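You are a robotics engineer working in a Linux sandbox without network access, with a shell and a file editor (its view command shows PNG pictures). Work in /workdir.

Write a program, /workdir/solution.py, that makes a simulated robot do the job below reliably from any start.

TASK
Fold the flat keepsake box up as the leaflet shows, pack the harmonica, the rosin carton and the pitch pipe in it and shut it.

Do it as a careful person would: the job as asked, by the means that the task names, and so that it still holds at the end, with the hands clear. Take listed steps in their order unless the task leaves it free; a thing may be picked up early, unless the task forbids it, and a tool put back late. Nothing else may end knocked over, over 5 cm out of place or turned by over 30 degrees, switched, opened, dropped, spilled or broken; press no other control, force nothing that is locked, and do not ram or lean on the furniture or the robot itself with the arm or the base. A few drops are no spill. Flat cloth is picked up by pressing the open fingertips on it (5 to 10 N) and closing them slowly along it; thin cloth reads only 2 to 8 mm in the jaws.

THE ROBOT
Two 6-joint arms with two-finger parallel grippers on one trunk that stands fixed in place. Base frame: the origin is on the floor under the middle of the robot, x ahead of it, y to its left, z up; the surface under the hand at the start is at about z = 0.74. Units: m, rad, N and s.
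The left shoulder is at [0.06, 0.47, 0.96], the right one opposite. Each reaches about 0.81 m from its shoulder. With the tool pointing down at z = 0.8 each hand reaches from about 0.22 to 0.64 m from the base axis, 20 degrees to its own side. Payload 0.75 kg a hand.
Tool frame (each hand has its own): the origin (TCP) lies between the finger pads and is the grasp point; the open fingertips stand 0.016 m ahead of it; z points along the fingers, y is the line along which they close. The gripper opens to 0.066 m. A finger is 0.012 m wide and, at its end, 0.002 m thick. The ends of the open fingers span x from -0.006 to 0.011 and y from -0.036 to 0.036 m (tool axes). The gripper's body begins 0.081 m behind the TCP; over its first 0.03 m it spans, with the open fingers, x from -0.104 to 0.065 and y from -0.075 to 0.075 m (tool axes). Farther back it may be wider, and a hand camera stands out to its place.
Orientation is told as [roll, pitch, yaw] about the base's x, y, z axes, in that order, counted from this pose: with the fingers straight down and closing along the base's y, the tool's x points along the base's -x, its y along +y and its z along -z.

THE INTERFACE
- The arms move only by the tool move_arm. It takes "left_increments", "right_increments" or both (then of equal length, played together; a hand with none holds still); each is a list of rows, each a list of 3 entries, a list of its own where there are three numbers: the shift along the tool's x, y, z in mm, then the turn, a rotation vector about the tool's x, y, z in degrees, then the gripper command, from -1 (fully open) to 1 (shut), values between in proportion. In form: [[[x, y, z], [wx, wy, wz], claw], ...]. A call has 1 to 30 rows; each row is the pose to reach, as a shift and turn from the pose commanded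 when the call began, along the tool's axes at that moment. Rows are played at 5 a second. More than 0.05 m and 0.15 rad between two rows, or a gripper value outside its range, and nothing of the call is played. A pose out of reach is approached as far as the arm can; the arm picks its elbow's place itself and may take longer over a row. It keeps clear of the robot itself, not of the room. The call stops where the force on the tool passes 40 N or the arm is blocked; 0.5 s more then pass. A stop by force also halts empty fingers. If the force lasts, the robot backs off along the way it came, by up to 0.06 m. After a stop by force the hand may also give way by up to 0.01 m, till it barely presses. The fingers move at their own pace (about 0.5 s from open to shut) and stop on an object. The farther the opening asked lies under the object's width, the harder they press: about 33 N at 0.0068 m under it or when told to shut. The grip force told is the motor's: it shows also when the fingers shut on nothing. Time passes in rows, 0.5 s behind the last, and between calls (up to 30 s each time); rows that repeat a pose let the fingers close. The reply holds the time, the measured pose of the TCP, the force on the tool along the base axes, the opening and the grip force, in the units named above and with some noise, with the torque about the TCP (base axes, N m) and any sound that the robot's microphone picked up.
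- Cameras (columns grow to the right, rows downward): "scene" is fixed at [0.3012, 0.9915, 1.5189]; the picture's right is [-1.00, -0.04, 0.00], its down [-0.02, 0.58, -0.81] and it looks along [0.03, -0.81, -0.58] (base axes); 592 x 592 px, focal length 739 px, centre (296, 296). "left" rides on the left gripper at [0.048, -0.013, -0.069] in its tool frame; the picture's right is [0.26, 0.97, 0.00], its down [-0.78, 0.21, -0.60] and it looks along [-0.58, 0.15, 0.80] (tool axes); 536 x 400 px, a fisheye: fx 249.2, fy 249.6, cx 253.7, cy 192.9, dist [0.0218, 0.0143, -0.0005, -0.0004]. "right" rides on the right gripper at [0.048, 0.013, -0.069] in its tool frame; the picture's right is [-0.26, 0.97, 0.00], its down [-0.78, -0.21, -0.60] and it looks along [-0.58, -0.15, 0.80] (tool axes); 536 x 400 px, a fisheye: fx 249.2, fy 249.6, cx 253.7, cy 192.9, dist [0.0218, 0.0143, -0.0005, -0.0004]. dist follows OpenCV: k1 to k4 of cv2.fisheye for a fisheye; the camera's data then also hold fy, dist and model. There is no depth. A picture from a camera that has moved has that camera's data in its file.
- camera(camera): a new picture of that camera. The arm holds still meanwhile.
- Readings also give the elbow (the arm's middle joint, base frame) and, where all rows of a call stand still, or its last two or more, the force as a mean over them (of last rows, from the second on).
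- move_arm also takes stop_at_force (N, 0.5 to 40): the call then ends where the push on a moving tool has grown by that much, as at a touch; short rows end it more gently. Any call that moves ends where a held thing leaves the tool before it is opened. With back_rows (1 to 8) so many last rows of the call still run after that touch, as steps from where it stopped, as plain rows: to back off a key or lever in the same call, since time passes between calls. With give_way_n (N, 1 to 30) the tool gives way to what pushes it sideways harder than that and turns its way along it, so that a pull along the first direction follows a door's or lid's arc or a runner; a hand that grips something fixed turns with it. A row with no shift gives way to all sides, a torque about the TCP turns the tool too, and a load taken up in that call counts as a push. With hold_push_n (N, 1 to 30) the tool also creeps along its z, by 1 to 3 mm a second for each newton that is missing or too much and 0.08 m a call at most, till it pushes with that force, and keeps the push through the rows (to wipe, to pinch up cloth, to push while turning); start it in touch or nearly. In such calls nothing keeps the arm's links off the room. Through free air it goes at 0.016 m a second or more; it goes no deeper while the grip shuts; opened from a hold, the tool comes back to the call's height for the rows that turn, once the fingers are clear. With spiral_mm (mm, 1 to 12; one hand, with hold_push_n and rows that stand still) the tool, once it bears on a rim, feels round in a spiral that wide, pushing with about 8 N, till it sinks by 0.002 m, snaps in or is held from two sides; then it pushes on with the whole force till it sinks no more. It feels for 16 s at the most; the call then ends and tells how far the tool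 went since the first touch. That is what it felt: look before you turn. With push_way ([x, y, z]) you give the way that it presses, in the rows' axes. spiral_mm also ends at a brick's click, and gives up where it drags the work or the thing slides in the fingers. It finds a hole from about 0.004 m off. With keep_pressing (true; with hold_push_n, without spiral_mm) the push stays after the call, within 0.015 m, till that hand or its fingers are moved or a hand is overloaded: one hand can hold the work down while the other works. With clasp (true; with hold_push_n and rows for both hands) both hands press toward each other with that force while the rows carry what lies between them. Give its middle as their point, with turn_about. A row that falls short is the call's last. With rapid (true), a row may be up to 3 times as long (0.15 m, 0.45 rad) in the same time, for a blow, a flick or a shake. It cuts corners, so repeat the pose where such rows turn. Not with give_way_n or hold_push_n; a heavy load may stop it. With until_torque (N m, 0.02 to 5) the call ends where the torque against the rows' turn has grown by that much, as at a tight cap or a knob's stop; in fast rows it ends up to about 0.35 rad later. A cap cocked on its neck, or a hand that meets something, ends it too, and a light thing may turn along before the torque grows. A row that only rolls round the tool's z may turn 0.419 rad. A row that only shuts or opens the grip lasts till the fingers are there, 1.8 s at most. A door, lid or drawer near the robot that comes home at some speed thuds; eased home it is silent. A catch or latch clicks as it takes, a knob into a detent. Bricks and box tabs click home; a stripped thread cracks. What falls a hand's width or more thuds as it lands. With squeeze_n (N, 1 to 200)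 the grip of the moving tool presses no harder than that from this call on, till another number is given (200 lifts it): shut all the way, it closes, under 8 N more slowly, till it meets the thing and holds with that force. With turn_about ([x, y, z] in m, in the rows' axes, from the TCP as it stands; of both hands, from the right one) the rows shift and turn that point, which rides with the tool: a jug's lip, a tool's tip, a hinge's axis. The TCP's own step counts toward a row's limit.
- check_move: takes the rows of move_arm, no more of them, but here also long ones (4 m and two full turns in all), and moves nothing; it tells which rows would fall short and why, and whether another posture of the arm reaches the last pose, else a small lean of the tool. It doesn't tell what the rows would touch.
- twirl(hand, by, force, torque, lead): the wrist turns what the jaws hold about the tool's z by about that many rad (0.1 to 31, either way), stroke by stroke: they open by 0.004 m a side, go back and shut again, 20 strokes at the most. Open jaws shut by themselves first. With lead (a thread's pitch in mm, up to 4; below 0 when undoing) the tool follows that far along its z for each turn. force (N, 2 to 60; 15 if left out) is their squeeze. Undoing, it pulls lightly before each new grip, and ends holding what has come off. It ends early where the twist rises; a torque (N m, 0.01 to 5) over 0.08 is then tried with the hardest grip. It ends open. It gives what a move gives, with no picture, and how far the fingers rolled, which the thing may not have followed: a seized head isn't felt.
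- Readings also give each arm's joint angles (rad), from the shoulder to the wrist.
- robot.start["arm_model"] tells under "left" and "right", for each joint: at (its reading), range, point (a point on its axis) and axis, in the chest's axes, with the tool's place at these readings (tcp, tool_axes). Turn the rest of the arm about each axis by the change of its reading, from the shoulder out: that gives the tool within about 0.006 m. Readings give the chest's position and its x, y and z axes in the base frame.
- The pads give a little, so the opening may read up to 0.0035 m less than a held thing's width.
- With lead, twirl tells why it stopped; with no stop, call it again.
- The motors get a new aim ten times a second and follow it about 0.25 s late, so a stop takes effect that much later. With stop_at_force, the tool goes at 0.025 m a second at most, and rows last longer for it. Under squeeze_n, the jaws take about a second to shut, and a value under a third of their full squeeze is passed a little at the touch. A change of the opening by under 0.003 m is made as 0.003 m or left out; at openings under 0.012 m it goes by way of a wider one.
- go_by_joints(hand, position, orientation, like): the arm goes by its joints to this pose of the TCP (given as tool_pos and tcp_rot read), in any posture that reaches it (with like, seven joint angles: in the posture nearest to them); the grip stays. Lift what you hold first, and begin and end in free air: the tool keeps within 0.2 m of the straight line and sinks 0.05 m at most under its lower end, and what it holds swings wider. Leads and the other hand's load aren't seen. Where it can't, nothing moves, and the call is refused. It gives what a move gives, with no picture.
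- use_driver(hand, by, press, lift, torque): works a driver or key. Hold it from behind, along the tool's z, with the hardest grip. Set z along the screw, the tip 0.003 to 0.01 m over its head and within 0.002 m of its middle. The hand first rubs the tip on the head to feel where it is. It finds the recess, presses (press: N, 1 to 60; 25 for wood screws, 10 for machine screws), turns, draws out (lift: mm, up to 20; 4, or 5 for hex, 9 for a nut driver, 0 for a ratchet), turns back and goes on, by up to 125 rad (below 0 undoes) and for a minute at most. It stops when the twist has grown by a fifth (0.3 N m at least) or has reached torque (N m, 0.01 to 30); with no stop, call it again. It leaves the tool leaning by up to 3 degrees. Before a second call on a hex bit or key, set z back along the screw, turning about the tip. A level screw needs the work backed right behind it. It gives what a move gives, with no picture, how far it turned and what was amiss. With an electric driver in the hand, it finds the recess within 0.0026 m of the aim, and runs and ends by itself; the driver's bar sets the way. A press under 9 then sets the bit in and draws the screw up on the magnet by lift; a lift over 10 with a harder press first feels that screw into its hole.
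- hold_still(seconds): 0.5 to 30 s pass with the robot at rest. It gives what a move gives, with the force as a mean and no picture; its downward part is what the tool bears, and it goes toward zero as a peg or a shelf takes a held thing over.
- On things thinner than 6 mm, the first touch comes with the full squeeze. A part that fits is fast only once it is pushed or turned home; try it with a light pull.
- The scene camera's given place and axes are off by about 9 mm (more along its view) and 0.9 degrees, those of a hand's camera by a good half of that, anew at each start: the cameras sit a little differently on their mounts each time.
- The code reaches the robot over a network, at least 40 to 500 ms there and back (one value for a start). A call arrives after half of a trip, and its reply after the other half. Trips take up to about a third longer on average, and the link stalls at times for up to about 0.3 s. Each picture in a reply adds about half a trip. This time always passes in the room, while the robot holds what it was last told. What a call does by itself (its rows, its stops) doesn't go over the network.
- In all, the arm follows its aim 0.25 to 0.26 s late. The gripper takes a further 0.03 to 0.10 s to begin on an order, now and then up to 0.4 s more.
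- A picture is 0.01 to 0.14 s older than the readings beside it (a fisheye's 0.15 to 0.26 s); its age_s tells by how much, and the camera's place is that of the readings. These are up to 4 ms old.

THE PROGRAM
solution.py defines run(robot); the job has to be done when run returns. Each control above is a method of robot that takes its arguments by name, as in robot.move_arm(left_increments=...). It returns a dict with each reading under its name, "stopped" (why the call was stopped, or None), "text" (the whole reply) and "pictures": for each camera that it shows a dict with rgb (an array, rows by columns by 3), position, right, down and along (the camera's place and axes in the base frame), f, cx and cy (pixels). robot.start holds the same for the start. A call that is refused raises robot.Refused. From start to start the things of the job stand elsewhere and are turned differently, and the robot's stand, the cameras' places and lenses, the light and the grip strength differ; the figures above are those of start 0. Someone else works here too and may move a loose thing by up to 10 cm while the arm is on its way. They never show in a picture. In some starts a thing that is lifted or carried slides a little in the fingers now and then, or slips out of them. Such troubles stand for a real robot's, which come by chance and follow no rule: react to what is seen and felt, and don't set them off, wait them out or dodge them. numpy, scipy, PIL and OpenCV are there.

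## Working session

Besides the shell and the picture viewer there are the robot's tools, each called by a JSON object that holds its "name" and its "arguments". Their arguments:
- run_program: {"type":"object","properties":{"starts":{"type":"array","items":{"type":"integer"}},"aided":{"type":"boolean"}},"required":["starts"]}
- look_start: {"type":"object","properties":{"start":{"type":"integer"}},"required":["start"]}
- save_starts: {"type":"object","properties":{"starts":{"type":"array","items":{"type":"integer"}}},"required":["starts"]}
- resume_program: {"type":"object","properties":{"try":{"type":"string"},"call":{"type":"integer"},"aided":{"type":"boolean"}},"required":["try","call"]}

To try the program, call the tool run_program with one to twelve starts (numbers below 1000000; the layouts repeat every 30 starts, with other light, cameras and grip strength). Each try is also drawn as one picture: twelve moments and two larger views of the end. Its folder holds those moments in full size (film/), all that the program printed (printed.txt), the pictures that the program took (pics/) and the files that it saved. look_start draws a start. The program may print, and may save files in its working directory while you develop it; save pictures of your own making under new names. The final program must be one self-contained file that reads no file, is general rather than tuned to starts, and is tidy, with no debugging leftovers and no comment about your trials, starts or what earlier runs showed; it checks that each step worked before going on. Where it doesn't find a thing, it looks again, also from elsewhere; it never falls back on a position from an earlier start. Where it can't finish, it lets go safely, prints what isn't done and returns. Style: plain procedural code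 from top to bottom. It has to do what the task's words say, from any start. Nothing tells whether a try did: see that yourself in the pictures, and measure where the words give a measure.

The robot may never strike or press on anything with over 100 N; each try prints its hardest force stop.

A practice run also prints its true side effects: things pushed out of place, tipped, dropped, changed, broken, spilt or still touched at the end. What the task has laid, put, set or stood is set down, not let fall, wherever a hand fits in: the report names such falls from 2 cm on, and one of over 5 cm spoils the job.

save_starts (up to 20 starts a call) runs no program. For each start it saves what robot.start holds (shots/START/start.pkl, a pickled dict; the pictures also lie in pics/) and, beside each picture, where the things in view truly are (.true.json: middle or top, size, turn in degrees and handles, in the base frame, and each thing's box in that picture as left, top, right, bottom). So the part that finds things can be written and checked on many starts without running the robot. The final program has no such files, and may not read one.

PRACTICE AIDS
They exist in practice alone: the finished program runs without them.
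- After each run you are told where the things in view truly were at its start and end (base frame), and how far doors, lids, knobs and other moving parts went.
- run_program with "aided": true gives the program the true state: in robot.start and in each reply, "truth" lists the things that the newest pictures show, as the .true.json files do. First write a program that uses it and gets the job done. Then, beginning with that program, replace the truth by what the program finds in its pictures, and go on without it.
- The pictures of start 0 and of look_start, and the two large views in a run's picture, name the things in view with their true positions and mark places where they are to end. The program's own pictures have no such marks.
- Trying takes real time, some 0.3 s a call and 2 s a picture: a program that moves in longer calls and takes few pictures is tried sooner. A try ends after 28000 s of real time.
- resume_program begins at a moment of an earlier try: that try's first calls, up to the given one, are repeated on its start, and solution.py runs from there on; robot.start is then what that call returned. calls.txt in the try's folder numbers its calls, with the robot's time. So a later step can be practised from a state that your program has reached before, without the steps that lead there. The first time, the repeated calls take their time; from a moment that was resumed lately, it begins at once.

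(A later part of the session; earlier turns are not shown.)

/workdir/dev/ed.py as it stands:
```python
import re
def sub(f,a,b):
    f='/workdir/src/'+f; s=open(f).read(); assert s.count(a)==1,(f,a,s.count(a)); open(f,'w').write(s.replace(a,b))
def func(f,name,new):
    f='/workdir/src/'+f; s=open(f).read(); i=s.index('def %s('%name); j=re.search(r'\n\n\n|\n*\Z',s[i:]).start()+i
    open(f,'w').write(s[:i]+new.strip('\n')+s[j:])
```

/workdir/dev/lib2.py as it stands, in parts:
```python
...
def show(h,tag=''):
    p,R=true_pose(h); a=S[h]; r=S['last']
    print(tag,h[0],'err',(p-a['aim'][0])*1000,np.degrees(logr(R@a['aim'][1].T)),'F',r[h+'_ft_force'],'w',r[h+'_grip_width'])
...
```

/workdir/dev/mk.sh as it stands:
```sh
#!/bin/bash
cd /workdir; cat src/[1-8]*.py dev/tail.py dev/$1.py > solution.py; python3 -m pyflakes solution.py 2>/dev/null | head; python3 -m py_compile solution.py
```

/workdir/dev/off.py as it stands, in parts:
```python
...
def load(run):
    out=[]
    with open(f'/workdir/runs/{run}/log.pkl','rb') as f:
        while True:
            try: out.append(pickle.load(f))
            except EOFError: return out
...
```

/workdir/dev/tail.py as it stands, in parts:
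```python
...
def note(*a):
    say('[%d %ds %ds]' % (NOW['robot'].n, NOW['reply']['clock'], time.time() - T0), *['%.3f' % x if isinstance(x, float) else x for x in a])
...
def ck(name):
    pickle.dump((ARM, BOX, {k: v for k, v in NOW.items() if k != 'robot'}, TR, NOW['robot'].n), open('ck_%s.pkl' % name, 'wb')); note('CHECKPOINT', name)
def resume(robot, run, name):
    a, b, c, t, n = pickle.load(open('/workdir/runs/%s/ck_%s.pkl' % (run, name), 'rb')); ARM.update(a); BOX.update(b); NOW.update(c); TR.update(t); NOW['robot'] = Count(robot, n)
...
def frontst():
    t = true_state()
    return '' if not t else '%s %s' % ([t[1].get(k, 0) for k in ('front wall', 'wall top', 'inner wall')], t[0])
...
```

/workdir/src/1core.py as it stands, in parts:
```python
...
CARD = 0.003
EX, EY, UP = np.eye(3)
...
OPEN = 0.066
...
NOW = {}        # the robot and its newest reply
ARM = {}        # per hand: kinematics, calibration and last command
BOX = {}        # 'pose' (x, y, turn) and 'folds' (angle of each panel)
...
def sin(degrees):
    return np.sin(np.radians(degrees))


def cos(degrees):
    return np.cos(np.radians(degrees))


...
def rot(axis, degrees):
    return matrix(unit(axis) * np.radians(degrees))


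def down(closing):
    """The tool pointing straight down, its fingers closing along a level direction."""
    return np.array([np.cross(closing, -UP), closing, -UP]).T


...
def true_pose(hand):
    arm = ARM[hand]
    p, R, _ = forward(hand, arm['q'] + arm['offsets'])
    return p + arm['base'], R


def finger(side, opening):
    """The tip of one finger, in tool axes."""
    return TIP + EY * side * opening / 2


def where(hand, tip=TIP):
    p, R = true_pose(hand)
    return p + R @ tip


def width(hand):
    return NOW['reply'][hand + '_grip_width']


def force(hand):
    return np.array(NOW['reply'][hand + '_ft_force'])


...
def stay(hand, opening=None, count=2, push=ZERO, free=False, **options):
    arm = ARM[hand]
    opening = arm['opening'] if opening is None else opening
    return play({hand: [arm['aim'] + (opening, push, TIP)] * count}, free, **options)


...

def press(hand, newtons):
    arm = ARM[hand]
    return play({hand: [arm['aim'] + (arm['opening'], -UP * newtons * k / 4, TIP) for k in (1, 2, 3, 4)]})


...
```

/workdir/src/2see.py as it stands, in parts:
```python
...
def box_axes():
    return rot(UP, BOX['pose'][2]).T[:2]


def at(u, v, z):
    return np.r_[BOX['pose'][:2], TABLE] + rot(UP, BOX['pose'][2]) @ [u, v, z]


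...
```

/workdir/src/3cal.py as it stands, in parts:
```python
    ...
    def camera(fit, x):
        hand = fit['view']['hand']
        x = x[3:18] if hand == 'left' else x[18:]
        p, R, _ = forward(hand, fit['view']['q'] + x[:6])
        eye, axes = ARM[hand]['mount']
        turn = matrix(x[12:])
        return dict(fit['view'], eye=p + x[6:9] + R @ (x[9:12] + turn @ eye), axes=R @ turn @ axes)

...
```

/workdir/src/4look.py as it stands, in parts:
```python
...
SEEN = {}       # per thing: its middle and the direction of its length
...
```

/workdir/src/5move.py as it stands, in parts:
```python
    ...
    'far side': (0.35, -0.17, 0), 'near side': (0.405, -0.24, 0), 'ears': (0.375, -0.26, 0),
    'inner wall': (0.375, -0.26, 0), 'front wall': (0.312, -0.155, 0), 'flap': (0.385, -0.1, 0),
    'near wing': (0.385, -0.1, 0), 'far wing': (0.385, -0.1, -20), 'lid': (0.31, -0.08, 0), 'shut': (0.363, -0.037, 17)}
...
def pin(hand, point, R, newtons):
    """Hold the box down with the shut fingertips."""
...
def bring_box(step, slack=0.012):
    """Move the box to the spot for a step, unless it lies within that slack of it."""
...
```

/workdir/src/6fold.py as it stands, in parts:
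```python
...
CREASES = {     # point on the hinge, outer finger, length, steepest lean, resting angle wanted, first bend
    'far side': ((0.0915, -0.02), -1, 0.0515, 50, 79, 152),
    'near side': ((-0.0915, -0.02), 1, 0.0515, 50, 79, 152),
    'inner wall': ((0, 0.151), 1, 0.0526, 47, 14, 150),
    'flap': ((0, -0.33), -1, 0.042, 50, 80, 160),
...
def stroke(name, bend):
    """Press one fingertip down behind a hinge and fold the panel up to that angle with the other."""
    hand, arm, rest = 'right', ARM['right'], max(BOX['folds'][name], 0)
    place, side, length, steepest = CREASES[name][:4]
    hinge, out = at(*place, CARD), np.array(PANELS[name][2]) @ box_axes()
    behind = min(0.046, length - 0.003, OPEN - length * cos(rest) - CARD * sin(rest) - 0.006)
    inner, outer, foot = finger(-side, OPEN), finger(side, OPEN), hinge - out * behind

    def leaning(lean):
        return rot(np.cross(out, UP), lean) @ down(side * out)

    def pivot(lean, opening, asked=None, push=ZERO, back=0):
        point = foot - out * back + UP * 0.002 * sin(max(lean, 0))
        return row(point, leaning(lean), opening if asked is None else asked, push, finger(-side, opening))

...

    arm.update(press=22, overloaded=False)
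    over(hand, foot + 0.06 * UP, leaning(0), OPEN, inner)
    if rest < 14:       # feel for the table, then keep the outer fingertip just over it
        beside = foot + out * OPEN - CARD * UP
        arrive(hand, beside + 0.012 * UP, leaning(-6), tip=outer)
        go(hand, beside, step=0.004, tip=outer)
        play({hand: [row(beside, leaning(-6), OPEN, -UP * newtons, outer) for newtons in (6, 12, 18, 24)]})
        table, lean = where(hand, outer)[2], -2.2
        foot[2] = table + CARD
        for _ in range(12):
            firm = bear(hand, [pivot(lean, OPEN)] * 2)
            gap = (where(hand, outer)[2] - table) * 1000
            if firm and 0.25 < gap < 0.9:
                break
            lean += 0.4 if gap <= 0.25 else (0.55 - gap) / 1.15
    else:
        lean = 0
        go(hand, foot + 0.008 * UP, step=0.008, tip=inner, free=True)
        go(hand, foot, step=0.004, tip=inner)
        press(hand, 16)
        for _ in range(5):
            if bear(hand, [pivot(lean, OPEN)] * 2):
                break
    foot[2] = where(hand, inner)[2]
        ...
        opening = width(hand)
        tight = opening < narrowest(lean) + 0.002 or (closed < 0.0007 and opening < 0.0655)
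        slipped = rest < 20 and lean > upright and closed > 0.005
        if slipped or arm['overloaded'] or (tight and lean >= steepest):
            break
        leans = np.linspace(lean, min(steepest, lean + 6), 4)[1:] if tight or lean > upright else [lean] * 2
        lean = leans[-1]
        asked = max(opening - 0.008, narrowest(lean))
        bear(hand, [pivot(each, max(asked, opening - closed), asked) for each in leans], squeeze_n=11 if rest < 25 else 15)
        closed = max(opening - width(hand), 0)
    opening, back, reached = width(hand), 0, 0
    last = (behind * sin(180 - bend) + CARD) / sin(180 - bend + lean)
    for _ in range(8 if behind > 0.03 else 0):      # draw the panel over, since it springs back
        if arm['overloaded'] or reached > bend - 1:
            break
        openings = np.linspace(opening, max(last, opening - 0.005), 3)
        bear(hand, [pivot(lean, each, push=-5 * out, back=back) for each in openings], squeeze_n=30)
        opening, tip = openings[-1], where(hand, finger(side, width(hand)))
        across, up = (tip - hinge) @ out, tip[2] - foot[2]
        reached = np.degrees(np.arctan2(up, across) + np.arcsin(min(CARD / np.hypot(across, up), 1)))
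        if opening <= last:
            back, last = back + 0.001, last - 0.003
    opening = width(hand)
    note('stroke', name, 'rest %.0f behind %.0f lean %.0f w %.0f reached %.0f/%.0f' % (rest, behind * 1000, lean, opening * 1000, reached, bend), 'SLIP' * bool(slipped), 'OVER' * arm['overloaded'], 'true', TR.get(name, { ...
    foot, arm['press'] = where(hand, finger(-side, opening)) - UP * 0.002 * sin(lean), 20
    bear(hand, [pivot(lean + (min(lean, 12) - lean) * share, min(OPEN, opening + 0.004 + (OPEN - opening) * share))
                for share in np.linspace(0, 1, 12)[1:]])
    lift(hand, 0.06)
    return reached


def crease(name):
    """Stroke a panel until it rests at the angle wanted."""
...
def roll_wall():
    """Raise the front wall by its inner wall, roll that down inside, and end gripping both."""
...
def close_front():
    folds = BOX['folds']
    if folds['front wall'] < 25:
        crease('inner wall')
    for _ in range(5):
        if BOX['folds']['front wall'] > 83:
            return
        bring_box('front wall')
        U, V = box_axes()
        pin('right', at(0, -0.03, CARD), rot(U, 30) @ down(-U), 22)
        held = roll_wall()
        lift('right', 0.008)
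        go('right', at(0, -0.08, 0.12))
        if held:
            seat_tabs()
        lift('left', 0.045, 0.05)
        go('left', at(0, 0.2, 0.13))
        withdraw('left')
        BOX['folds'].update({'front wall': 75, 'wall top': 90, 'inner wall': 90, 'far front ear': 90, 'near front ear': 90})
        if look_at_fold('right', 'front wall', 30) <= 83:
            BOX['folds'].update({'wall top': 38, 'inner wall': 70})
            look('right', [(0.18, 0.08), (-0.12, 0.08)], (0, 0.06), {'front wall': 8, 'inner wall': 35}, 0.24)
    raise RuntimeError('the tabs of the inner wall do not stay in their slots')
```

```bash
cd /workdir; for s in 24 29 7; do grep -E "TRIAL" runs/066_start$s/notes.txt | awk '{printf "%s/%s:%s ", $5,$6,$NF}'; echo; done; for s in 9 12 3; do echo == $s; grep -vE "TRIAL|survey|fit arms|ODD|hover" runs/066_start$s/notes.txt | grep -E "stroke|look.*S=|drag" | sed -E 's/^\[([0-9]+) [^]]*\]/\1/; s/look ([0-9.]+) \[[^]]*\]/  L \1/; s/ +/ /g; s/array//g' | cut -c1-135 | awk '/stroke inner/{exit} /stroke/{printf "\n%s", $0; next} / L /{for(i=1;i<=NF;i++) if($i ~ /S=/) {printf " -> %s", $i; break}; next} {printf "\n%s",$0}'; echo; done
```

```text
0.550/11:a10.7) 0.000/11:a10.5) 1.200/11:a1.0) 0.550/7:a11.4) 0.550/16:a9.7) 0.550/22:a0.1) -0.500/16:a0.0) 1.800/16:a10.6) 0.550/11:a9.4) 
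0.550/11:a11.1) 0.000/11:a10.5) 1.200/11:a0.0) 0.550/7:a10.7) 0.550/16:a10.6) 0.550/22:a9.8) -0.500/16:a10.7) 1.800/16:a-0.0) 0.550/11:a10.1) 
0.550/11:a11.2) 0.000/11:a10.6) 1.200/11:a10.0) 0.550/7:a10.6) 0.550/16:a11.0) 0.550/22:a10.4) -0.500/16:a8.6) 1.800/16:a9.0) 0.550/11:a0.0) 
== 9

116 drag ['left', 'right'] [(([-2.5, 6.1, 12.7]), np.float64(23.28)), (([ 1.2, 1.3, 13.4]), np.float64(38.12))]
117 dragged [(([-12.6, 9.3, 15.6]), ([ 1.445, -2.337, -0.222])), (([-16.3, -2.2, 25.7]), ([-5.192, -2.769, -2.582]))]
182 drag ['right'] [(([-2. , -0.5, 13.5]), np.float64(30.28))]
183 dragged [(([-13.6, -6.3, 20.5]), ([-1.743, -1.285, -1.763]))]
243 drag ['right'] [(([-0.1, 1.6, 12.4]), np.float64(25.52))]
244 dragged [(([-13.6, -5.3, 16.4]), ([ 0.205, -0.062, -1.555]))]
311 stroke far side rest 0 behind 9 lean 21 w 48 reached 0/152 SLIP true 6.000 -> farS=5~1.6/6
337 stroke far side rest 5 behind 8 lean 40 w 50 reached 0/152 SLIP true 47.600 -> farS=22~1.4/22
364 stroke far side rest 22 behind 11 lean 50 w 44 reached 0/152 true 79.500 -> farS=42~1.0/42
383 drag ['right'] [(([ 3.3, 2.5, 13.9]), np.float64(27.83))]
384 dragged [(([-12.8, -6.6, 19.5]), ([-2.427, 1.174, -1.639]))]
411 stroke far side rest 42 behind 20 lean 50 w 14 reached 0/152 true 137.300 -> farS=71~0.7/73
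440 stroke far side rest 71 behind 41 lean 50 w 21 reached 154/152 true 148.100 -> farS=79~0.9/80 -> farS=79~0.5/80
487 stroke near side rest 0 behind 9 lean 46 w 38 reached 0/152 SLIP true 17.900 -> nearS=18~1.5/18
516 stroke near side rest 18 behind 10 lean 50 w 48 reached 0/152 true 74.200 -> nearS=38~1.0/39
549 stroke near side rest 38 behind 17 lean 50 w 11 reached 0/152 true 136.800 -> nearS=71~0.7/74
580 stroke near side rest 71 behind 41 lean 50 w 23 reached 151/152 true 143.400 -> nearS=81~1.0/82
== 12

106 drag ['right'] [(([ 4.2, 5.3, 12.3]), np.float64(18.59))]
107 dragged [(([ 1.5, 10.3, 17.2]), ([-6.537, 0.665, -0.908]))]
129 drag ['left', 'right'] [(([ 1.6, -0.5, 13.1]), np.float64(23.279999999999994)), (([-5. , -3. , 12.8]), np.float64(24.18999999999999
130 dragged [(([-12.1, 6.3, 19.2]), ([-7.563, -3.501, 0.445])), (([12.9, -0.7, 14.9]), ([-1.111, -7.335, -1.096]))]
154 drag ['left', 'right'] [(([ 1.9, -1.6, 15.5]), np.float64(20.27)), (([-1. , 0.3, 12.2]), np.float64(31.4))]
155 dragged [(([-11.3, 7. , 11.6]), ([-0.435, 1.67 , 0.496])), (([13.2, -1. , 15.7]), ([-4.812, -1.986, -0.892]))]
222 drag ['right'] [(([ 1.8, 2.6, 12.3]), np.float64(28.46))]
223 dragged [(([-13.6, -8.2, 19.8]), ([-0.737, -1.613, -0.834]))]
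335 drag ['right'] [(([ 2.4, 1.5, 14.6]), np.float64(27.62))]
336 dragged [(([-11.6, -5.6, 16.6]), ([-0.69 , 0.5 , -0.827]))]
354 stroke far side rest 0 behind 9 lean 15 w 50 reached 0/152 SLIP true 0.000 -> farS=-1~1.5/0
377 stroke far side rest 0 behind 9 lean 21 w 50 reached 0/152 SLIP true 4.900 -> farS=4~1.6/5
403 stroke far side rest 4 behind 8 lean 39 w 52 reached 0/152 SLIP true 49.000 -> farS=22~1.4/22
430 stroke far side rest 22 behind 11 lean 50 w 44 reached 0/152 true 70.800 -> farS=37~1.0/36
457 drag ['left', 'right'] [(([ 2.7, -3.2, 14.7]), np.float64(20.76)), (([ 4.9, 1.4, 15.9]), np.float64(36.65))]
458 dragged [(([-9.4, 9.3, 11.1]), ([6.09 , 4.704, 0.065])), (([-16.1, -2.2, 24.5]), ([-5.032, 2.281, -1.312]))]
488 stroke far side rest 37 behind 17 lean 50 w 11 reached 0/152 true 136.700 -> farS=72~0.8/73
517 stroke far side rest 72 behind 41 lean 50 w 22 reached 154/152 true 147.800 -> farS=83~1.2/83
554 stroke near side rest 0 behind 9 lean 22 w 49 reached 0/152 SLIP true 5.200 -> nearS=4~1.5/5
583 stroke near side rest 4 behind 8 lean 50 w 48 reached 0/152 true 57.700 -> nearS=28~1.3/27
605 stroke near side rest 28 behind 13 lean 12 w 42 reached 0/152 OVER true 40.900 -> nearS=28~1.2/28
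634 stroke near side rest 28 behind 13 lean 50 w 40 reached 0/152 true 79.000 -> nearS=40~1.0/41
666 stroke near side rest 40 behind 19 lean 50 w 11 reached 0/152 true 135.500 -> nearS=72~0.7/74
696 stroke near side rest 72 behind 41 lean 50 w 23 reached 152/152 true 145.000 -> nearS=80~1.0/82
== 3

114 drag ['left', 'right'] [(([-4.3, 4.4, 11. ]), np.float64(23.490000000000002)), (([-0.2, 1.7, 13.1]), np.float64(24.75))]
115 dragged [(([ 9.5, 0.2, 18.5]), ([4.321, 3.731, 0.609])), (([12.4, 3.9, 12.5]), ([-6.085, -3.525, -1.586]))]
274 stroke far side rest 0 behind 9 lean 22 w 48 reached 0/152 SLIP true 4.000 -> farS=4~1.6/4
303 stroke far side rest 4 behind 8 lean 50 w 48 reached 0/152 true 53.600 -> farS=26~1.3/26
331 stroke far side rest 26 behind 12 lean 50 w 40 reached 0/152 true 79.500 -> farS=43~1.0/43
356 drag ['left', 'right'] [(([-3.3, 5.5, 12.7]), np.float64(20.900000000000002)), (([ 3.4, 0.7, 12.4]), np.float64(25.52))]
357 dragged [(([-11.6, 10.4, 10.9]), ([6.852, 4.171, 0.746])), (([-11.4, -1.6, 13.2]), ([-0.399, 1.567, -1.575]))]
386 stroke far side rest 43 behind 20 lean 50 w 14 reached 0/152 true 136.100 -> farS=72~0.7/73
416 stroke far side rest 72 behind 41 lean 50 w 21 reached 154/152 true 148.100 -> farS=81~1.1/82
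474 stroke near side rest 0 behind 9 lean 34 w 44 reached 0/152 SLIP true 11.600 -> nearS=11~1.6/12
504 stroke near side rest 11 behind 9 lean 50 w 48 reached 0/152 true 66.900 -> nearS=35~1.1/35
537 stroke near side rest 35 behind 16 lean 50 w 10 reached 0/152 true 135.200 -> nearS=70~0.7/73
569 stroke near side rest 70 behind 40 lean 50 w 18 reached 159/152 true 151.100 -> nearS=84~0.8/87
```

```bash
cd /workdir; show(){ awk '/CHECKPOINT near/{f=1} f' runs/066_start$1/notes.txt | grep -vE "^ |^Trace|    bent" | sed -E 's/^\[([0-9]+) [^]]*\]/\1/; s/look ([0-9.]+) \[[^]]*\]/L \1/; s/ +/ /g; s/array//g; s/(\.[0-9])[0-9]+/\1/g' | cut -c1-150; }; show 9 | head -48
```

```text
589 CHECKPOINT near
600 L 0.9 [ 4.0 -3.3 -0.8] 
618 ear far back ear w 2.0 79.0 [0.9 1.1 0.0]
625 crimp far back ear w 7.3 172.0 [-1.1 -2.1 -0.7]
635 ear near back ear w 2.0 79.0 [0.2 0.8 1.2]
642 crimp near back ear w 7.1 172.0 [ 5.1 -2.4 0.1 ]
652 ear near front ear w 2.0 79.0 [-1.5 1.1 0.6]
661 ear far front ear w 2.0 79.0 [-2.5 1.3 -0.3]
669 L 0.8 [ 5.6 -3.6 0.0] 
672 L 0.8 [ 5.1 -4.2 -0.0] 
672 CHECKPOINT ears
688 stroke inner wall rest 0 behind 7 lean 28 w 52 reached 0/150 SLIP true 0.5
697 L 0.8 [ 5.3 -3.3 -0.5] innerW=-3~2.3/0
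715 stroke inner wall rest 0 behind 7 lean 40 w 47 reached 0/150 SLIP true 12.7
724 L 0.8 [ 4.9 -3.7 -0.5] innerW=9~2.3/13
744 stroke inner wall rest 9 behind 8 lean 47 w 46 reached 0/150 true 62.1
753 L 0.9 [ 4.9 -4.3 -0.0] innerW=28~1.8/30
764 L 0.8 [ 6.2 -1.7 0.2] 
777 roll [ 7. 42.] [2, 5, 44] [ 0.3 -0.1 0. ] [ 1.2 -0.3 1.3] w 0.0
778 roll [20. 55.] [14, 10, 55] [ 0.3 -0.1 0. ] [ 0.2 1.3 -2.6 ] w 3.6
779 roll [36. 55.] [29, 10, 56] [ 0.3 -0.1 0. ] [-0.3 1.3 -2.9] w 15.3
780 roll [52. 55.] [43, 11, 58] [ 0.3 -0.1 0. ] [-0.5 -0.8 2.8] w 25.9
781 roll [68. 55.] [52, 8, 49] [ 0.3 -0.1 0. ] [ 1.6 1.5 -1.5 ] w 34.4
782 roll [85. 55.] [81, 3, 29] [ 0.3 -0.1 0. ] [ 0.5 -0.2 1.8] w 41.3
783 roll [90. 67.] [94, 2, 28] [ 0.3 -0.1 0. ] [ 0.8 -6.2 15.7] w 49.0
784 roll [90. 85.] [102, 2, 28] [ 0.3 -0.1 0. ] [ 0.6 -12.8 29.5] w 53.3
785 roll [ 90. 103.] [105, 5, 28] [ 0.3 -0.1 0. ] [0. 0. 0.] w 56.0
786 roll [ 90. 121.] [103, 4, 36] [ 0.3 -0.1 0. ] [ 13.5 -16.0 41.0] w 47.7
787 roll [ 90. 139.] [102, 7, 40] [ 0.3 -0.1 0. ] [0. 0. 0.] w 47.0
788 roll [ 90. 157.] [93, 7, 46] [ 0.3 -0.1 0. ] [0. 0. 0.] w 51.0
789 roll [ 90. 175.] [83, 10, 64] [ 0.3 -0.1 0. ] [0. 0. 0.] w 25.3
790 roll [ 90 180] [72, 11, 79] [ 0.3 -0.1 0. ] [0. 0. 0.] w 17.6
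791 rolled w 0.0 [21, 1, 40] [ 0.3 -0.1 0. ] [ -4.0 102.8 8.0]
803 L 0.5 [10.9 -2.5 -0.4] frontW=18~9.1/35 top=90~2.0/1 innerW=90~2.0/39 farS=79~1.2/73 nearS=82~2.0/73
810 L 0.4 [ 6.9 -2.9 0.0] frontW=33~4.2/35 top=90~2.0/1 innerW=90~2.0/39 nearS=78~1.5/73
816 L 0.4 [ 8.9 -0.0 -0.2] frontW=18~8.1/35 top=90~2.0/1 innerW=90~2.0/39 nearS=77~1.6/73
822 L 0.3 [12.8 34.8 0.7] frontW=23~5.0/35 top=90~2.0/1 innerW=90~2.0/39 farS=82~1.5/73 nearS=82~2.0/73
RuntimeError: the box was lost from sight
```

```bash
cd /workdir; cat > dev/show.sh <<'E'
#!/bin/bash
# show.sh RUN FROM [n]
awk "/CHECKPOINT $2/{f=1} f" /workdir/runs/$1/notes.txt | grep -vE "^  [^ ]|^    |^Trace|    bent" | sed -E 's/^\[([0-9]+) [^]]*\]/\1/; s/look ([0-9.]+) \[[^]]*\]/L \1/; s/ +/ /g; s/array//g; s/np.float64//g; s/\[ ?0\.([0-9]{3}) +(-?)0\.([0-9]{2,3}) +/[\1 \2\3 /; s/(\.[0-9])[0-9]+/\1/g; s/\[ /[/g; s/ \]/]/g' | cut -c1-170 | head -${3:-60}
E
chmod +x dev/show.sh; dev/show.sh 066_start29 ears 62
```

```text
807 CHECKPOINT ears
825 stroke inner wall rest 0 behind 7 lean 39 w 50 reached 0/150 SLIP true 31.6
834 L 0.8 [0.6 1.5 0.1] innerW=10~2.4/11
854 stroke inner wall rest 10 behind 8 lean 39 w 48 reached 0/150 SLIP true 47.0
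863 L 0.8 [0.1 1.3 0.4] innerW=19~2.1/20
874 L 0.8 [-1.2 2.5 0.3] 
886 roll [7. 32.] [0, 7, 36] [319 -157 0.] [0.8 -0.0 1.4] w 0.0
887 roll [20. 46.] [14, 12, 45] [319 -157 0.] [1.0 -0.1 0.5] w 0.0
888 roll [36. 46.] [29, 13, 47] [319 -157 0.] [1.0 0.6 -0.6] w 7.6
889 roll [52. 46.] [50, 11, 43] [319 -157 0.] [-2.2 -1.1 0.7] w 19.8
890 roll [68. 46.] [66, 10, 42] [319 -157 0.] [-3.9 -2.0 1.3] w 30.6
891 roll [85. 46.] [83, 10, 40] [319 -157 0.] [-4.0 -1.3 1.4] w 35.6
892 roll [90. 58.] [91, 11, 44] [319 -157 0.] [-3.7 -2.6 2.0] w 46.8
893 roll [90. 76.] [92, 14, 55] [319 -157 0.] [-3.4 -2.2 2.9] w 54.4
894 roll [90. 94.] [91, 13, 79] [319 -157 0.] [-2.7 -1.9 -0.4] w 56.2
 ODD 895 ['stopped in row 3 (left hand): the held thing left the tool; the commanded pose is now the measured one'] [[0.9, 0.1, 0.5], [0.5, -1.4, 2.9]]
896 roll [90. 112.] [90, 10, 98] [319 -158 0.] [-2.0 -1.4 1.5] w 49.3
897 roll [90. 130.] [90, 11, 106] [319 -158 0.] [-2.1 -2.0 7.0] w 41.0
898 roll [90. 148.] [90, 16, 111] [0.3 -0.1 0.] [-1.9 -4.9 10.9] w 34.6
899 roll [90. 166.] [90, 23, 114] [0.3 -0.1 0.] [-1.7 -7.6 13.3] w 28.4
900 roll [90 180] [90, 34, 117] [319 -155 0.] [-3.1 -4.4 11.7] w 22.3
901 rolled w 11.5 [90, 50, 123] [319 -155 0.] [-13.4 93.8 25.6]
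910 seat 5 [6.2 -5.7 21.2] [68.2 88.8 62.9] [-28.9 97.3 6.4] [90, 61, 119] [312 -156 3.]
911 seat 11 [9.4 -3.2 22.4] [68.5 89.1 61.5] [-29.4 97.9 5.2] [90, 61, 119] [312 -155 3.]
912 seat 17 [7.4 -5. 22.8] [68.3 89.1 61.2] [-29.5 98.0 5.0] [90, 61, 119] [312 -155 3.]
913 seat 17 [15.7 3.9 31.7] [68.9 88.1 60.8] [90, 61, 119] [312 -155 3.]
914 open [10.5 -0.1 31.9] [69.1 87.9 62.0] [90, 55, 117] [313 -163 3.]
926 L 0.7 [0.8 6.1 0.4] frontW=54~2.4/51 top=90~2.0/34 innerW=90~2.0/71
934 L 0.8 [-1.6 4.6 0.4] frontW=54~2.6/51 innerW=64~2.6/71
945 L 0.8 [-0.2 4.9 0.3] innerW=64~2.0/71
958 roll [59. 115.] [55, 36, 77] [317 -16 0.] [-1.1 2.2 0.7] w 42.1
959 roll [72. 129.] [69, 37, 83] [317 -16 0.] [-0.3 -0.3 4.4] w 40.3
960 roll [76. 129.] [73, 36, 83] [317 -16 0.] [-0.3 -0.8 5.4] w 40.7
961 roll [80. 129.] [76, 36, 84] [317 -161 0.] [0.0 -0.7 6.4] w 41.0
962 roll [84. 129.] [79, 22, 98] [318 -161 0.] [0.1 -0.0 7.8] w 39.2
963 roll [89. 129.] [78, 25, 96] [318 -161 0.] [2.5 -1.6 6.4] w 46.1
964 roll [90. 141.] [80, 18, 102] [318 -161 0.] [2.1 -3.3 12.0] w 44.3
965 roll [90. 159.] [82, 14, 107] [318 -161 0.] [1.9 -8.2 18.2] w 43.2
966 roll [90. 177.] [84, 9, 112] [318 -161 0.] [1.5 -13.3 22.3] w 43.6
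967 roll [90 180] [84, 9, 112] [318 -161 0.] [1.4 -14.2 22.6] w 42.8
968 rolled w 31.3 [89, 10, 116] [317 -161 0.] [-8.3 80.1 42.4]
980 L 0.8 [0.2 3.3 -0.0] frontW=31~4.1/50 top=89~1.9/27 innerW=90~2.0/71
987 L 0.8 [1.6 3.6 -0.0] frontW=34~4.2/50 top=88~1.9/27 innerW=90~2.0/71
994 L 0.8 [0.8 4.2 0.1] frontW=49~2.3/50 top=38~2.0/27 innerW=61~2.6/71
1005 L 0.8 [0.0 4.0 -0.5] top=38~2.0/27 innerW=61~2.0/71
1018 roll [55. 112.] [54, 30, 79] [316 -157 0.] [-0.9 0.9 0.2] w 43.9
1019 roll [68. 125.] [68, 32, 85] [316 -157 0.] [-0.7 -0.0 3.2] w 41.4
1020 roll [73. 125.] [74, 32, 86] [316 -157 0.] [-0.7 -0.7 2.7] w 41.0
1021 roll [78. 125.] [77, 31, 86] [316 -157 0.] [-0.2 -0.5 4.1] w 41.8
1022 roll [83. 125.] [84, 22, 92] [316 -157 0.] [0.1 -1.7 5.9] w 42.5
1023 roll [88. 125.] [83, 20, 96] [316 -157 0.] [0.7 -1.6 4.8] w 47.2
1024 roll [90. 137.] [84, 15, 102] [316 -157 0.] [1.0 -3.3 11.3] w 44.6
1025 roll [90. 155.] [85, 13, 104] [316 -157 0.] [0.4 -7.3 18.1] w 43.2
1026 roll [90. 173.] [86, 7, 110] [316 -157 0.] [-0.0 -12.6 22.6] w 42.8
1027 roll [90 180] [86, 7, 110] [316 -157 0.] [-0.0 -14.3 23.3] w 42.8
1028 rolled w 36.4 [88, 8, 113] [316 -157 0.] [-9.5 80.1 42.9]
1040 L 0.7 [1.7 6.8 0.0] frontW=53~2.0/51 top=90~2.0/25 innerW=90~2.0/71
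1048 L 0.8 [1.1 5.2 -0.1] frontW=53~2.2/51 top=38~2.0/25 innerW=57~2.7/71
1059 L 0.8 [-0.0 3.8 -0.5] top=37~2.0/25 innerW=57~2.0/71
1072 roll [58. 108.] [55, 28, 79] [318 -161 1.] [-2.0 0.4 0.4] w 42.8
1073 roll [71. 121.] [70, 30, 86] [318 -161 1.] [-1.5 -1.2 2.0] w 43.6
1074 roll [75. 121.] [74, 30, 86] [318 -161 1.] [-1.4 -1.5 2.5] w 43.6
```

```bash
cd /workdir; python3 - <<'E'
exec(open('/workdir/dev/ed.py').read())
sub('6fold.py',"    'inner wall': ((0, 0.151), 1, 0.0526, 47, 14, 150),","    'wall top': ((0, 0.1477), 1, 0.0559, 47, 14, 150),")
sub('6fold.py',"-1, 0.0515, 50, 79, 152)","-1, 0.0515, 50, 84, 160)")
sub('6fold.py'," 1, 0.0515, 50, 79, 152)"," 1, 0.0515, 50, 84, 160)")
sub('6fold.py',"    behind = min(0.046, length - 0.003, OPEN - length * cos(rest) - CARD * sin(rest) - 0.006)\n",
"    spare = OPEN - length * cos(rest) - CARD * sin(rest)\n    behind = min(0.046, length - 0.003, max(spare - 0.006, 0.63 * spare))\n")
sub('6fold.py','''            if firm and 0.25 < gap < 0.9:
                break
            lean += 0.4 if gap <= 0.25 else (0.55 - gap) / 1.15
''','''            if firm and abs(gap - 0.05) < 0.25:
                break
            lean += np.clip((0.05 - gap) / 1.15, -1, 1)
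''')
sub('6fold.py',"table, lean = where(hand, outer)[2], -2.2","table, lean = where(hand, outer)[2], -2.8")
sub('6fold.py',"squeeze_n=11 if rest < 25 else 15","squeeze_n=15")
sub('6fold.py',"'true', TR.get(name, {}).get('now'))","'true', TR.get(name, {}).get('now'), 'foot %.1f' % ((where(hand, finger(-side, opening)) - hinge) @ out * 1000), frontst() if name == 'wall top' else '')")
sub('6fold.py',"crease('inner wall')","crease('wall top')")
sub('5move.py',"'inner wall': (0.375","'wall top': (0.375")
sub('1core.py','''def press(hand, newtons):''','''def relax(hand):
    """Stop pushing: aim where the hand is."""
    ARM[hand].update(aim=true_pose(hand), wanted=ARM[hand]['q'], lag=np.zeros(6), strain=np.zeros(6))
    return stay(hand, count=3)


def press(hand, newtons):''')
E
cat > dev/x5.py <<'E'
def snap(tag, cam='scene'):
    cv2.imwrite('s_%s.png' % tag, NOW['robot'].camera(camera=cam)['pictures'][cam]['rgb'][..., ::-1])
def inbox(h): return rot(UP, -BOX['pose'][2]) @ (where(h) - at(0, 0, 0)) * 1000
def run(robot):
    x = robot.start['clock']
    name = min(('066_start29', '066_start24', '066_start7'), key=lambda r: abs(pickle.load(open('/workdir/runs/%s/ck_ears.pkl' % r, 'rb'))[2]['reply']['clock'] - x))
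    resume(robot, name, 'ears'); SEEN.update(NOW['seen'])
    crease('wall top'); bring_box('front wall'); ck('lifted')
    U, V = box_axes()
    pin('right', at(0, -0.03, CARD), rot(U, 30) @ down(-U), 22)
    held = roll_wall(); ck('rolled'); snap('rolled')
    relax('left'); note('relaxed', frontst(), inbox('left'), force('left'), width('left'))
    for w in (0.013, 0.018, 0.03):
        stay('left', w, 3); note('opened', frontst(), inbox('left'), force('left'), width('left'))
    snap('open')
E
dev/mk.sh x5; for s in 29 24 7; do grep "CHECKPOINT ears" runs/066_start$s/notes.txt; done
```

```text
[807 1450s 2251s] CHECKPOINT ears
[766 1479s 2226s] CHECKPOINT ears
[686 1111s 1659s] CHECKPOINT ears
```

```bash
cd /workdir; ls; ls dev src; wc -l src/*.py; cat dev/mk.sh; cat dev/tail.py; cat dev/x5.py
```

```text
__pycache__
dev
pics
runs
shots
solution.py
src
start0
v
dev:
avg.npy
calib.py
calres.pkl
chain.py
dry.py
dry2.py
e1.py
e10.py
e11.py
e12.py
e13.py
e14.py
e15.py
e16.py
e17.py
e18.py
e19.py
e2.py
e20.py
e21.py
e3.py
e4.py
e5.py
e6.py
e7.py
e8.py
e9.py
ed.py
fake.py
finger.py
kin.py
layouts.py
lib0.py
lib1.py
lib2.py
mk.sh
mont.py
off.py
outline.py
plot.py
prim.py
rect.py
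show.sh
src_bak1
src_bak2
tail.py
x1.py
x2.py
x3.py
x4.py
x5.py

src:
1core.py
2see.py
3cal.py
4look.py
5move.py
6fold.py
7pack.py
8shut.py
  382 src/1core.py
  303 src/2see.py
  158 src/3cal.py
  122 src/4look.py
  102 src/5move.py
  285 src/6fold.py
  118 src/7pack.py
  145 src/8shut.py
 1615 total
#!/bin/bash
cd /workdir; cat src/[1-8]*.py dev/tail.py dev/$1.py > solution.py; python3 -m pyflakes solution.py 2>/dev/null | head; python3 -m py_compile solution.py


# ================================================================ development only
import pickle, time, sys
np.set_printoptions(suppress=True, precision=3, linewidth=220)
LOG = []; TR = {}; T0 = time.time()
NAMES = {'left': 'far', 'right': 'near'}
def dname(n):
    n = n.replace('flat keepsake box ', '').replace('lid flap', 'flap').replace(' lid wing', ' wing')
    return n.replace('left', 'far').replace('right', 'near')
class Count:
    def __init__(s, robot, n=0): s.r = robot; s.n = n; s.start = robot.start; s.Refused = robot.Refused; s.keep(robot.start)
    def keep(s, r): TR.update({dname(x['name']): x for x in r.get('truth', [])})
    def __getattr__(s, k):
        f = getattr(s.r, k)
        def g(**kw):
            s.n += 1; r = f(**kw); s.keep(r)
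            odd = [l[:170] for l in r['text'].split('\n') if l and not re.match('clock|left_|right_|chest|stops so|left joints|right joints|stopped: None', l)] if k != 'camera' else []
            if odd: say('   ODD', s.n, odd, [r.get(h + '_ft_force') for h in HANDS])
            return r
        return g
def say(*a):
    with open('notes.txt', 'a') as f: print(*a, file=f)
def note(*a):
    say('[%d %ds %ds]' % (NOW['robot'].n, NOW['reply']['clock'], time.time() - T0), *['%.3f' % x if isinstance(x, float) else x for x in a])
def true_state():
    b = TR.get('flat keepsake box')
    return b and (np.r_[b['centre'][:2], (b['yaw']) % 360 - 180], {k: round(v['now']) for k, v in TR.items() if abs(v.get('now', 0)) > 0.5})
_make_view = make_view
def make_view(hand, picture):
    v = _make_view(hand, picture)
    LOG.append(dict(hand=hand, n=NOW['robot'].n, picture=dict(picture, rgb=cv2.imencode('.png', picture['rgb'])[1]), reply={k: x for k, x in NOW['reply'].items() if k != 'pictures'},
                    arm={k: x for k, x in ARM[hand].items() if k != 'free'}, box=pickle.loads(pickle.dumps(BOX)), truth=dict(TR), tag=NOW.get('tag')))
    with open('log.pkl', 'ab') as f: pickle.dump(LOG.pop(), f)
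    return v
def ck(name):
    pickle.dump((ARM, BOX, {k: v for k, v in NOW.items() if k != 'robot'}, TR, NOW['robot'].n), open('ck_%s.pkl' % name, 'wb')); note('CHECKPOINT', name)
def resume(robot, run, name):
    a, b, c, t, n = pickle.load(open('/workdir/runs/%s/ck_%s.pkl' % (run, name), 'rb')); ARM.update(a); BOX.update(b); NOW.update(c); TR.update(t); NOW['robot'] = Count(robot, n)
def lidst():
    t = true_state()
    return '' if not t else ' '.join('%s=%d' % (k, t[1].get(k, 0)) for k in ('back wall', 'lid', 'flap', 'far wing', 'near wing')) + ' %s' % t[0]
def noted(fit, doubts):
    t = true_state(); short = lambda k: k.replace(' wall', 'W').replace(' wing', 'Wg').replace(' side', 'S').replace(' front ear', 'FE').replace(' back ear', 'BE').replace('wall ', '')
    names = [k for k in fit['doubts'] if k in (doubts or {}) or (t and abs(t[1].get(k, 0) - fit['folds'][k]) > 4)]
    note('look %.2f' % fit['share'], fit['pose'], *([(fit['pose'] - t[0]) * [1000, 1000, 1]] if t else []), ' '.join('%s=%.0f~%.1f' % (short(k), fit['folds'][k], fit['doubts'][k]) + ('/%d' % t[1].get(k, 0) if t else '') for k in names))
def frontst():
    t = true_state()
    return '' if not t else '%s %s' % ([t[1].get(k, 0) for k in ('front wall', 'wall top', 'inner wall')], t[0])
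STAGES = [('calibrate', calibrate), ('room', make_room), ('far', lambda: crease('far side')), ('near', lambda: crease('near side')), ('ears', fold_ears), ('front', close_front),
          ('flap', lambda: crease('flap')), ('nwing', lambda: crease('near wing')), ('fwing', lambda: crease('far wing')), ('stand', stand_lid), ('pack', pack), ('shut', shut)]
def stages(first=0, last=99):
    import traceback
    for name, f in STAGES[first:last]:
        NOW['tag'] = name
        try: f()
        except Exception as e:
            say(traceback.format_exc()); print('FAILED', name, repr(e)[:150]); return
        NOW['seen'] = dict(SEEN); ck(name)
    for h in HANDS: park(h)
    print('DONE', lidst())
def snap(tag, cam='scene'):
    cv2.imwrite('s_%s.png' % tag, NOW['robot'].camera(camera=cam)['pictures'][cam]['rgb'][..., ::-1])
def inbox(h): return rot(UP, -BOX['pose'][2]) @ (where(h) - at(0, 0, 0)) * 1000
def run(robot):
    x = robot.start['clock']
    name = min(('066_start29', '066_start24', '066_start7'), key=lambda r: abs(pickle.load(open('/workdir/runs/%s/ck_ears.pkl' % r, 'rb'))[2]['reply']['clock'] - x))
    resume(robot, name, 'ears'); SEEN.update(NOW['seen'])
    crease('wall top'); bring_box('front wall'); ck('lifted')
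    U, V = box_axes()
    pin('right', at(0, -0.03, CARD), rot(U, 30) @ down(-U), 22)
    held = roll_wall(); ck('rolled'); snap('rolled')
    relax('left'); note('relaxed', frontst(), inbox('left'), force('left'), width('left'))
    for w in (0.013, 0.018, 0.03):
        stay('left', w, 3); note('opened', frontst(), inbox('left'), force('left'), width('left'))
    snap('open')
```

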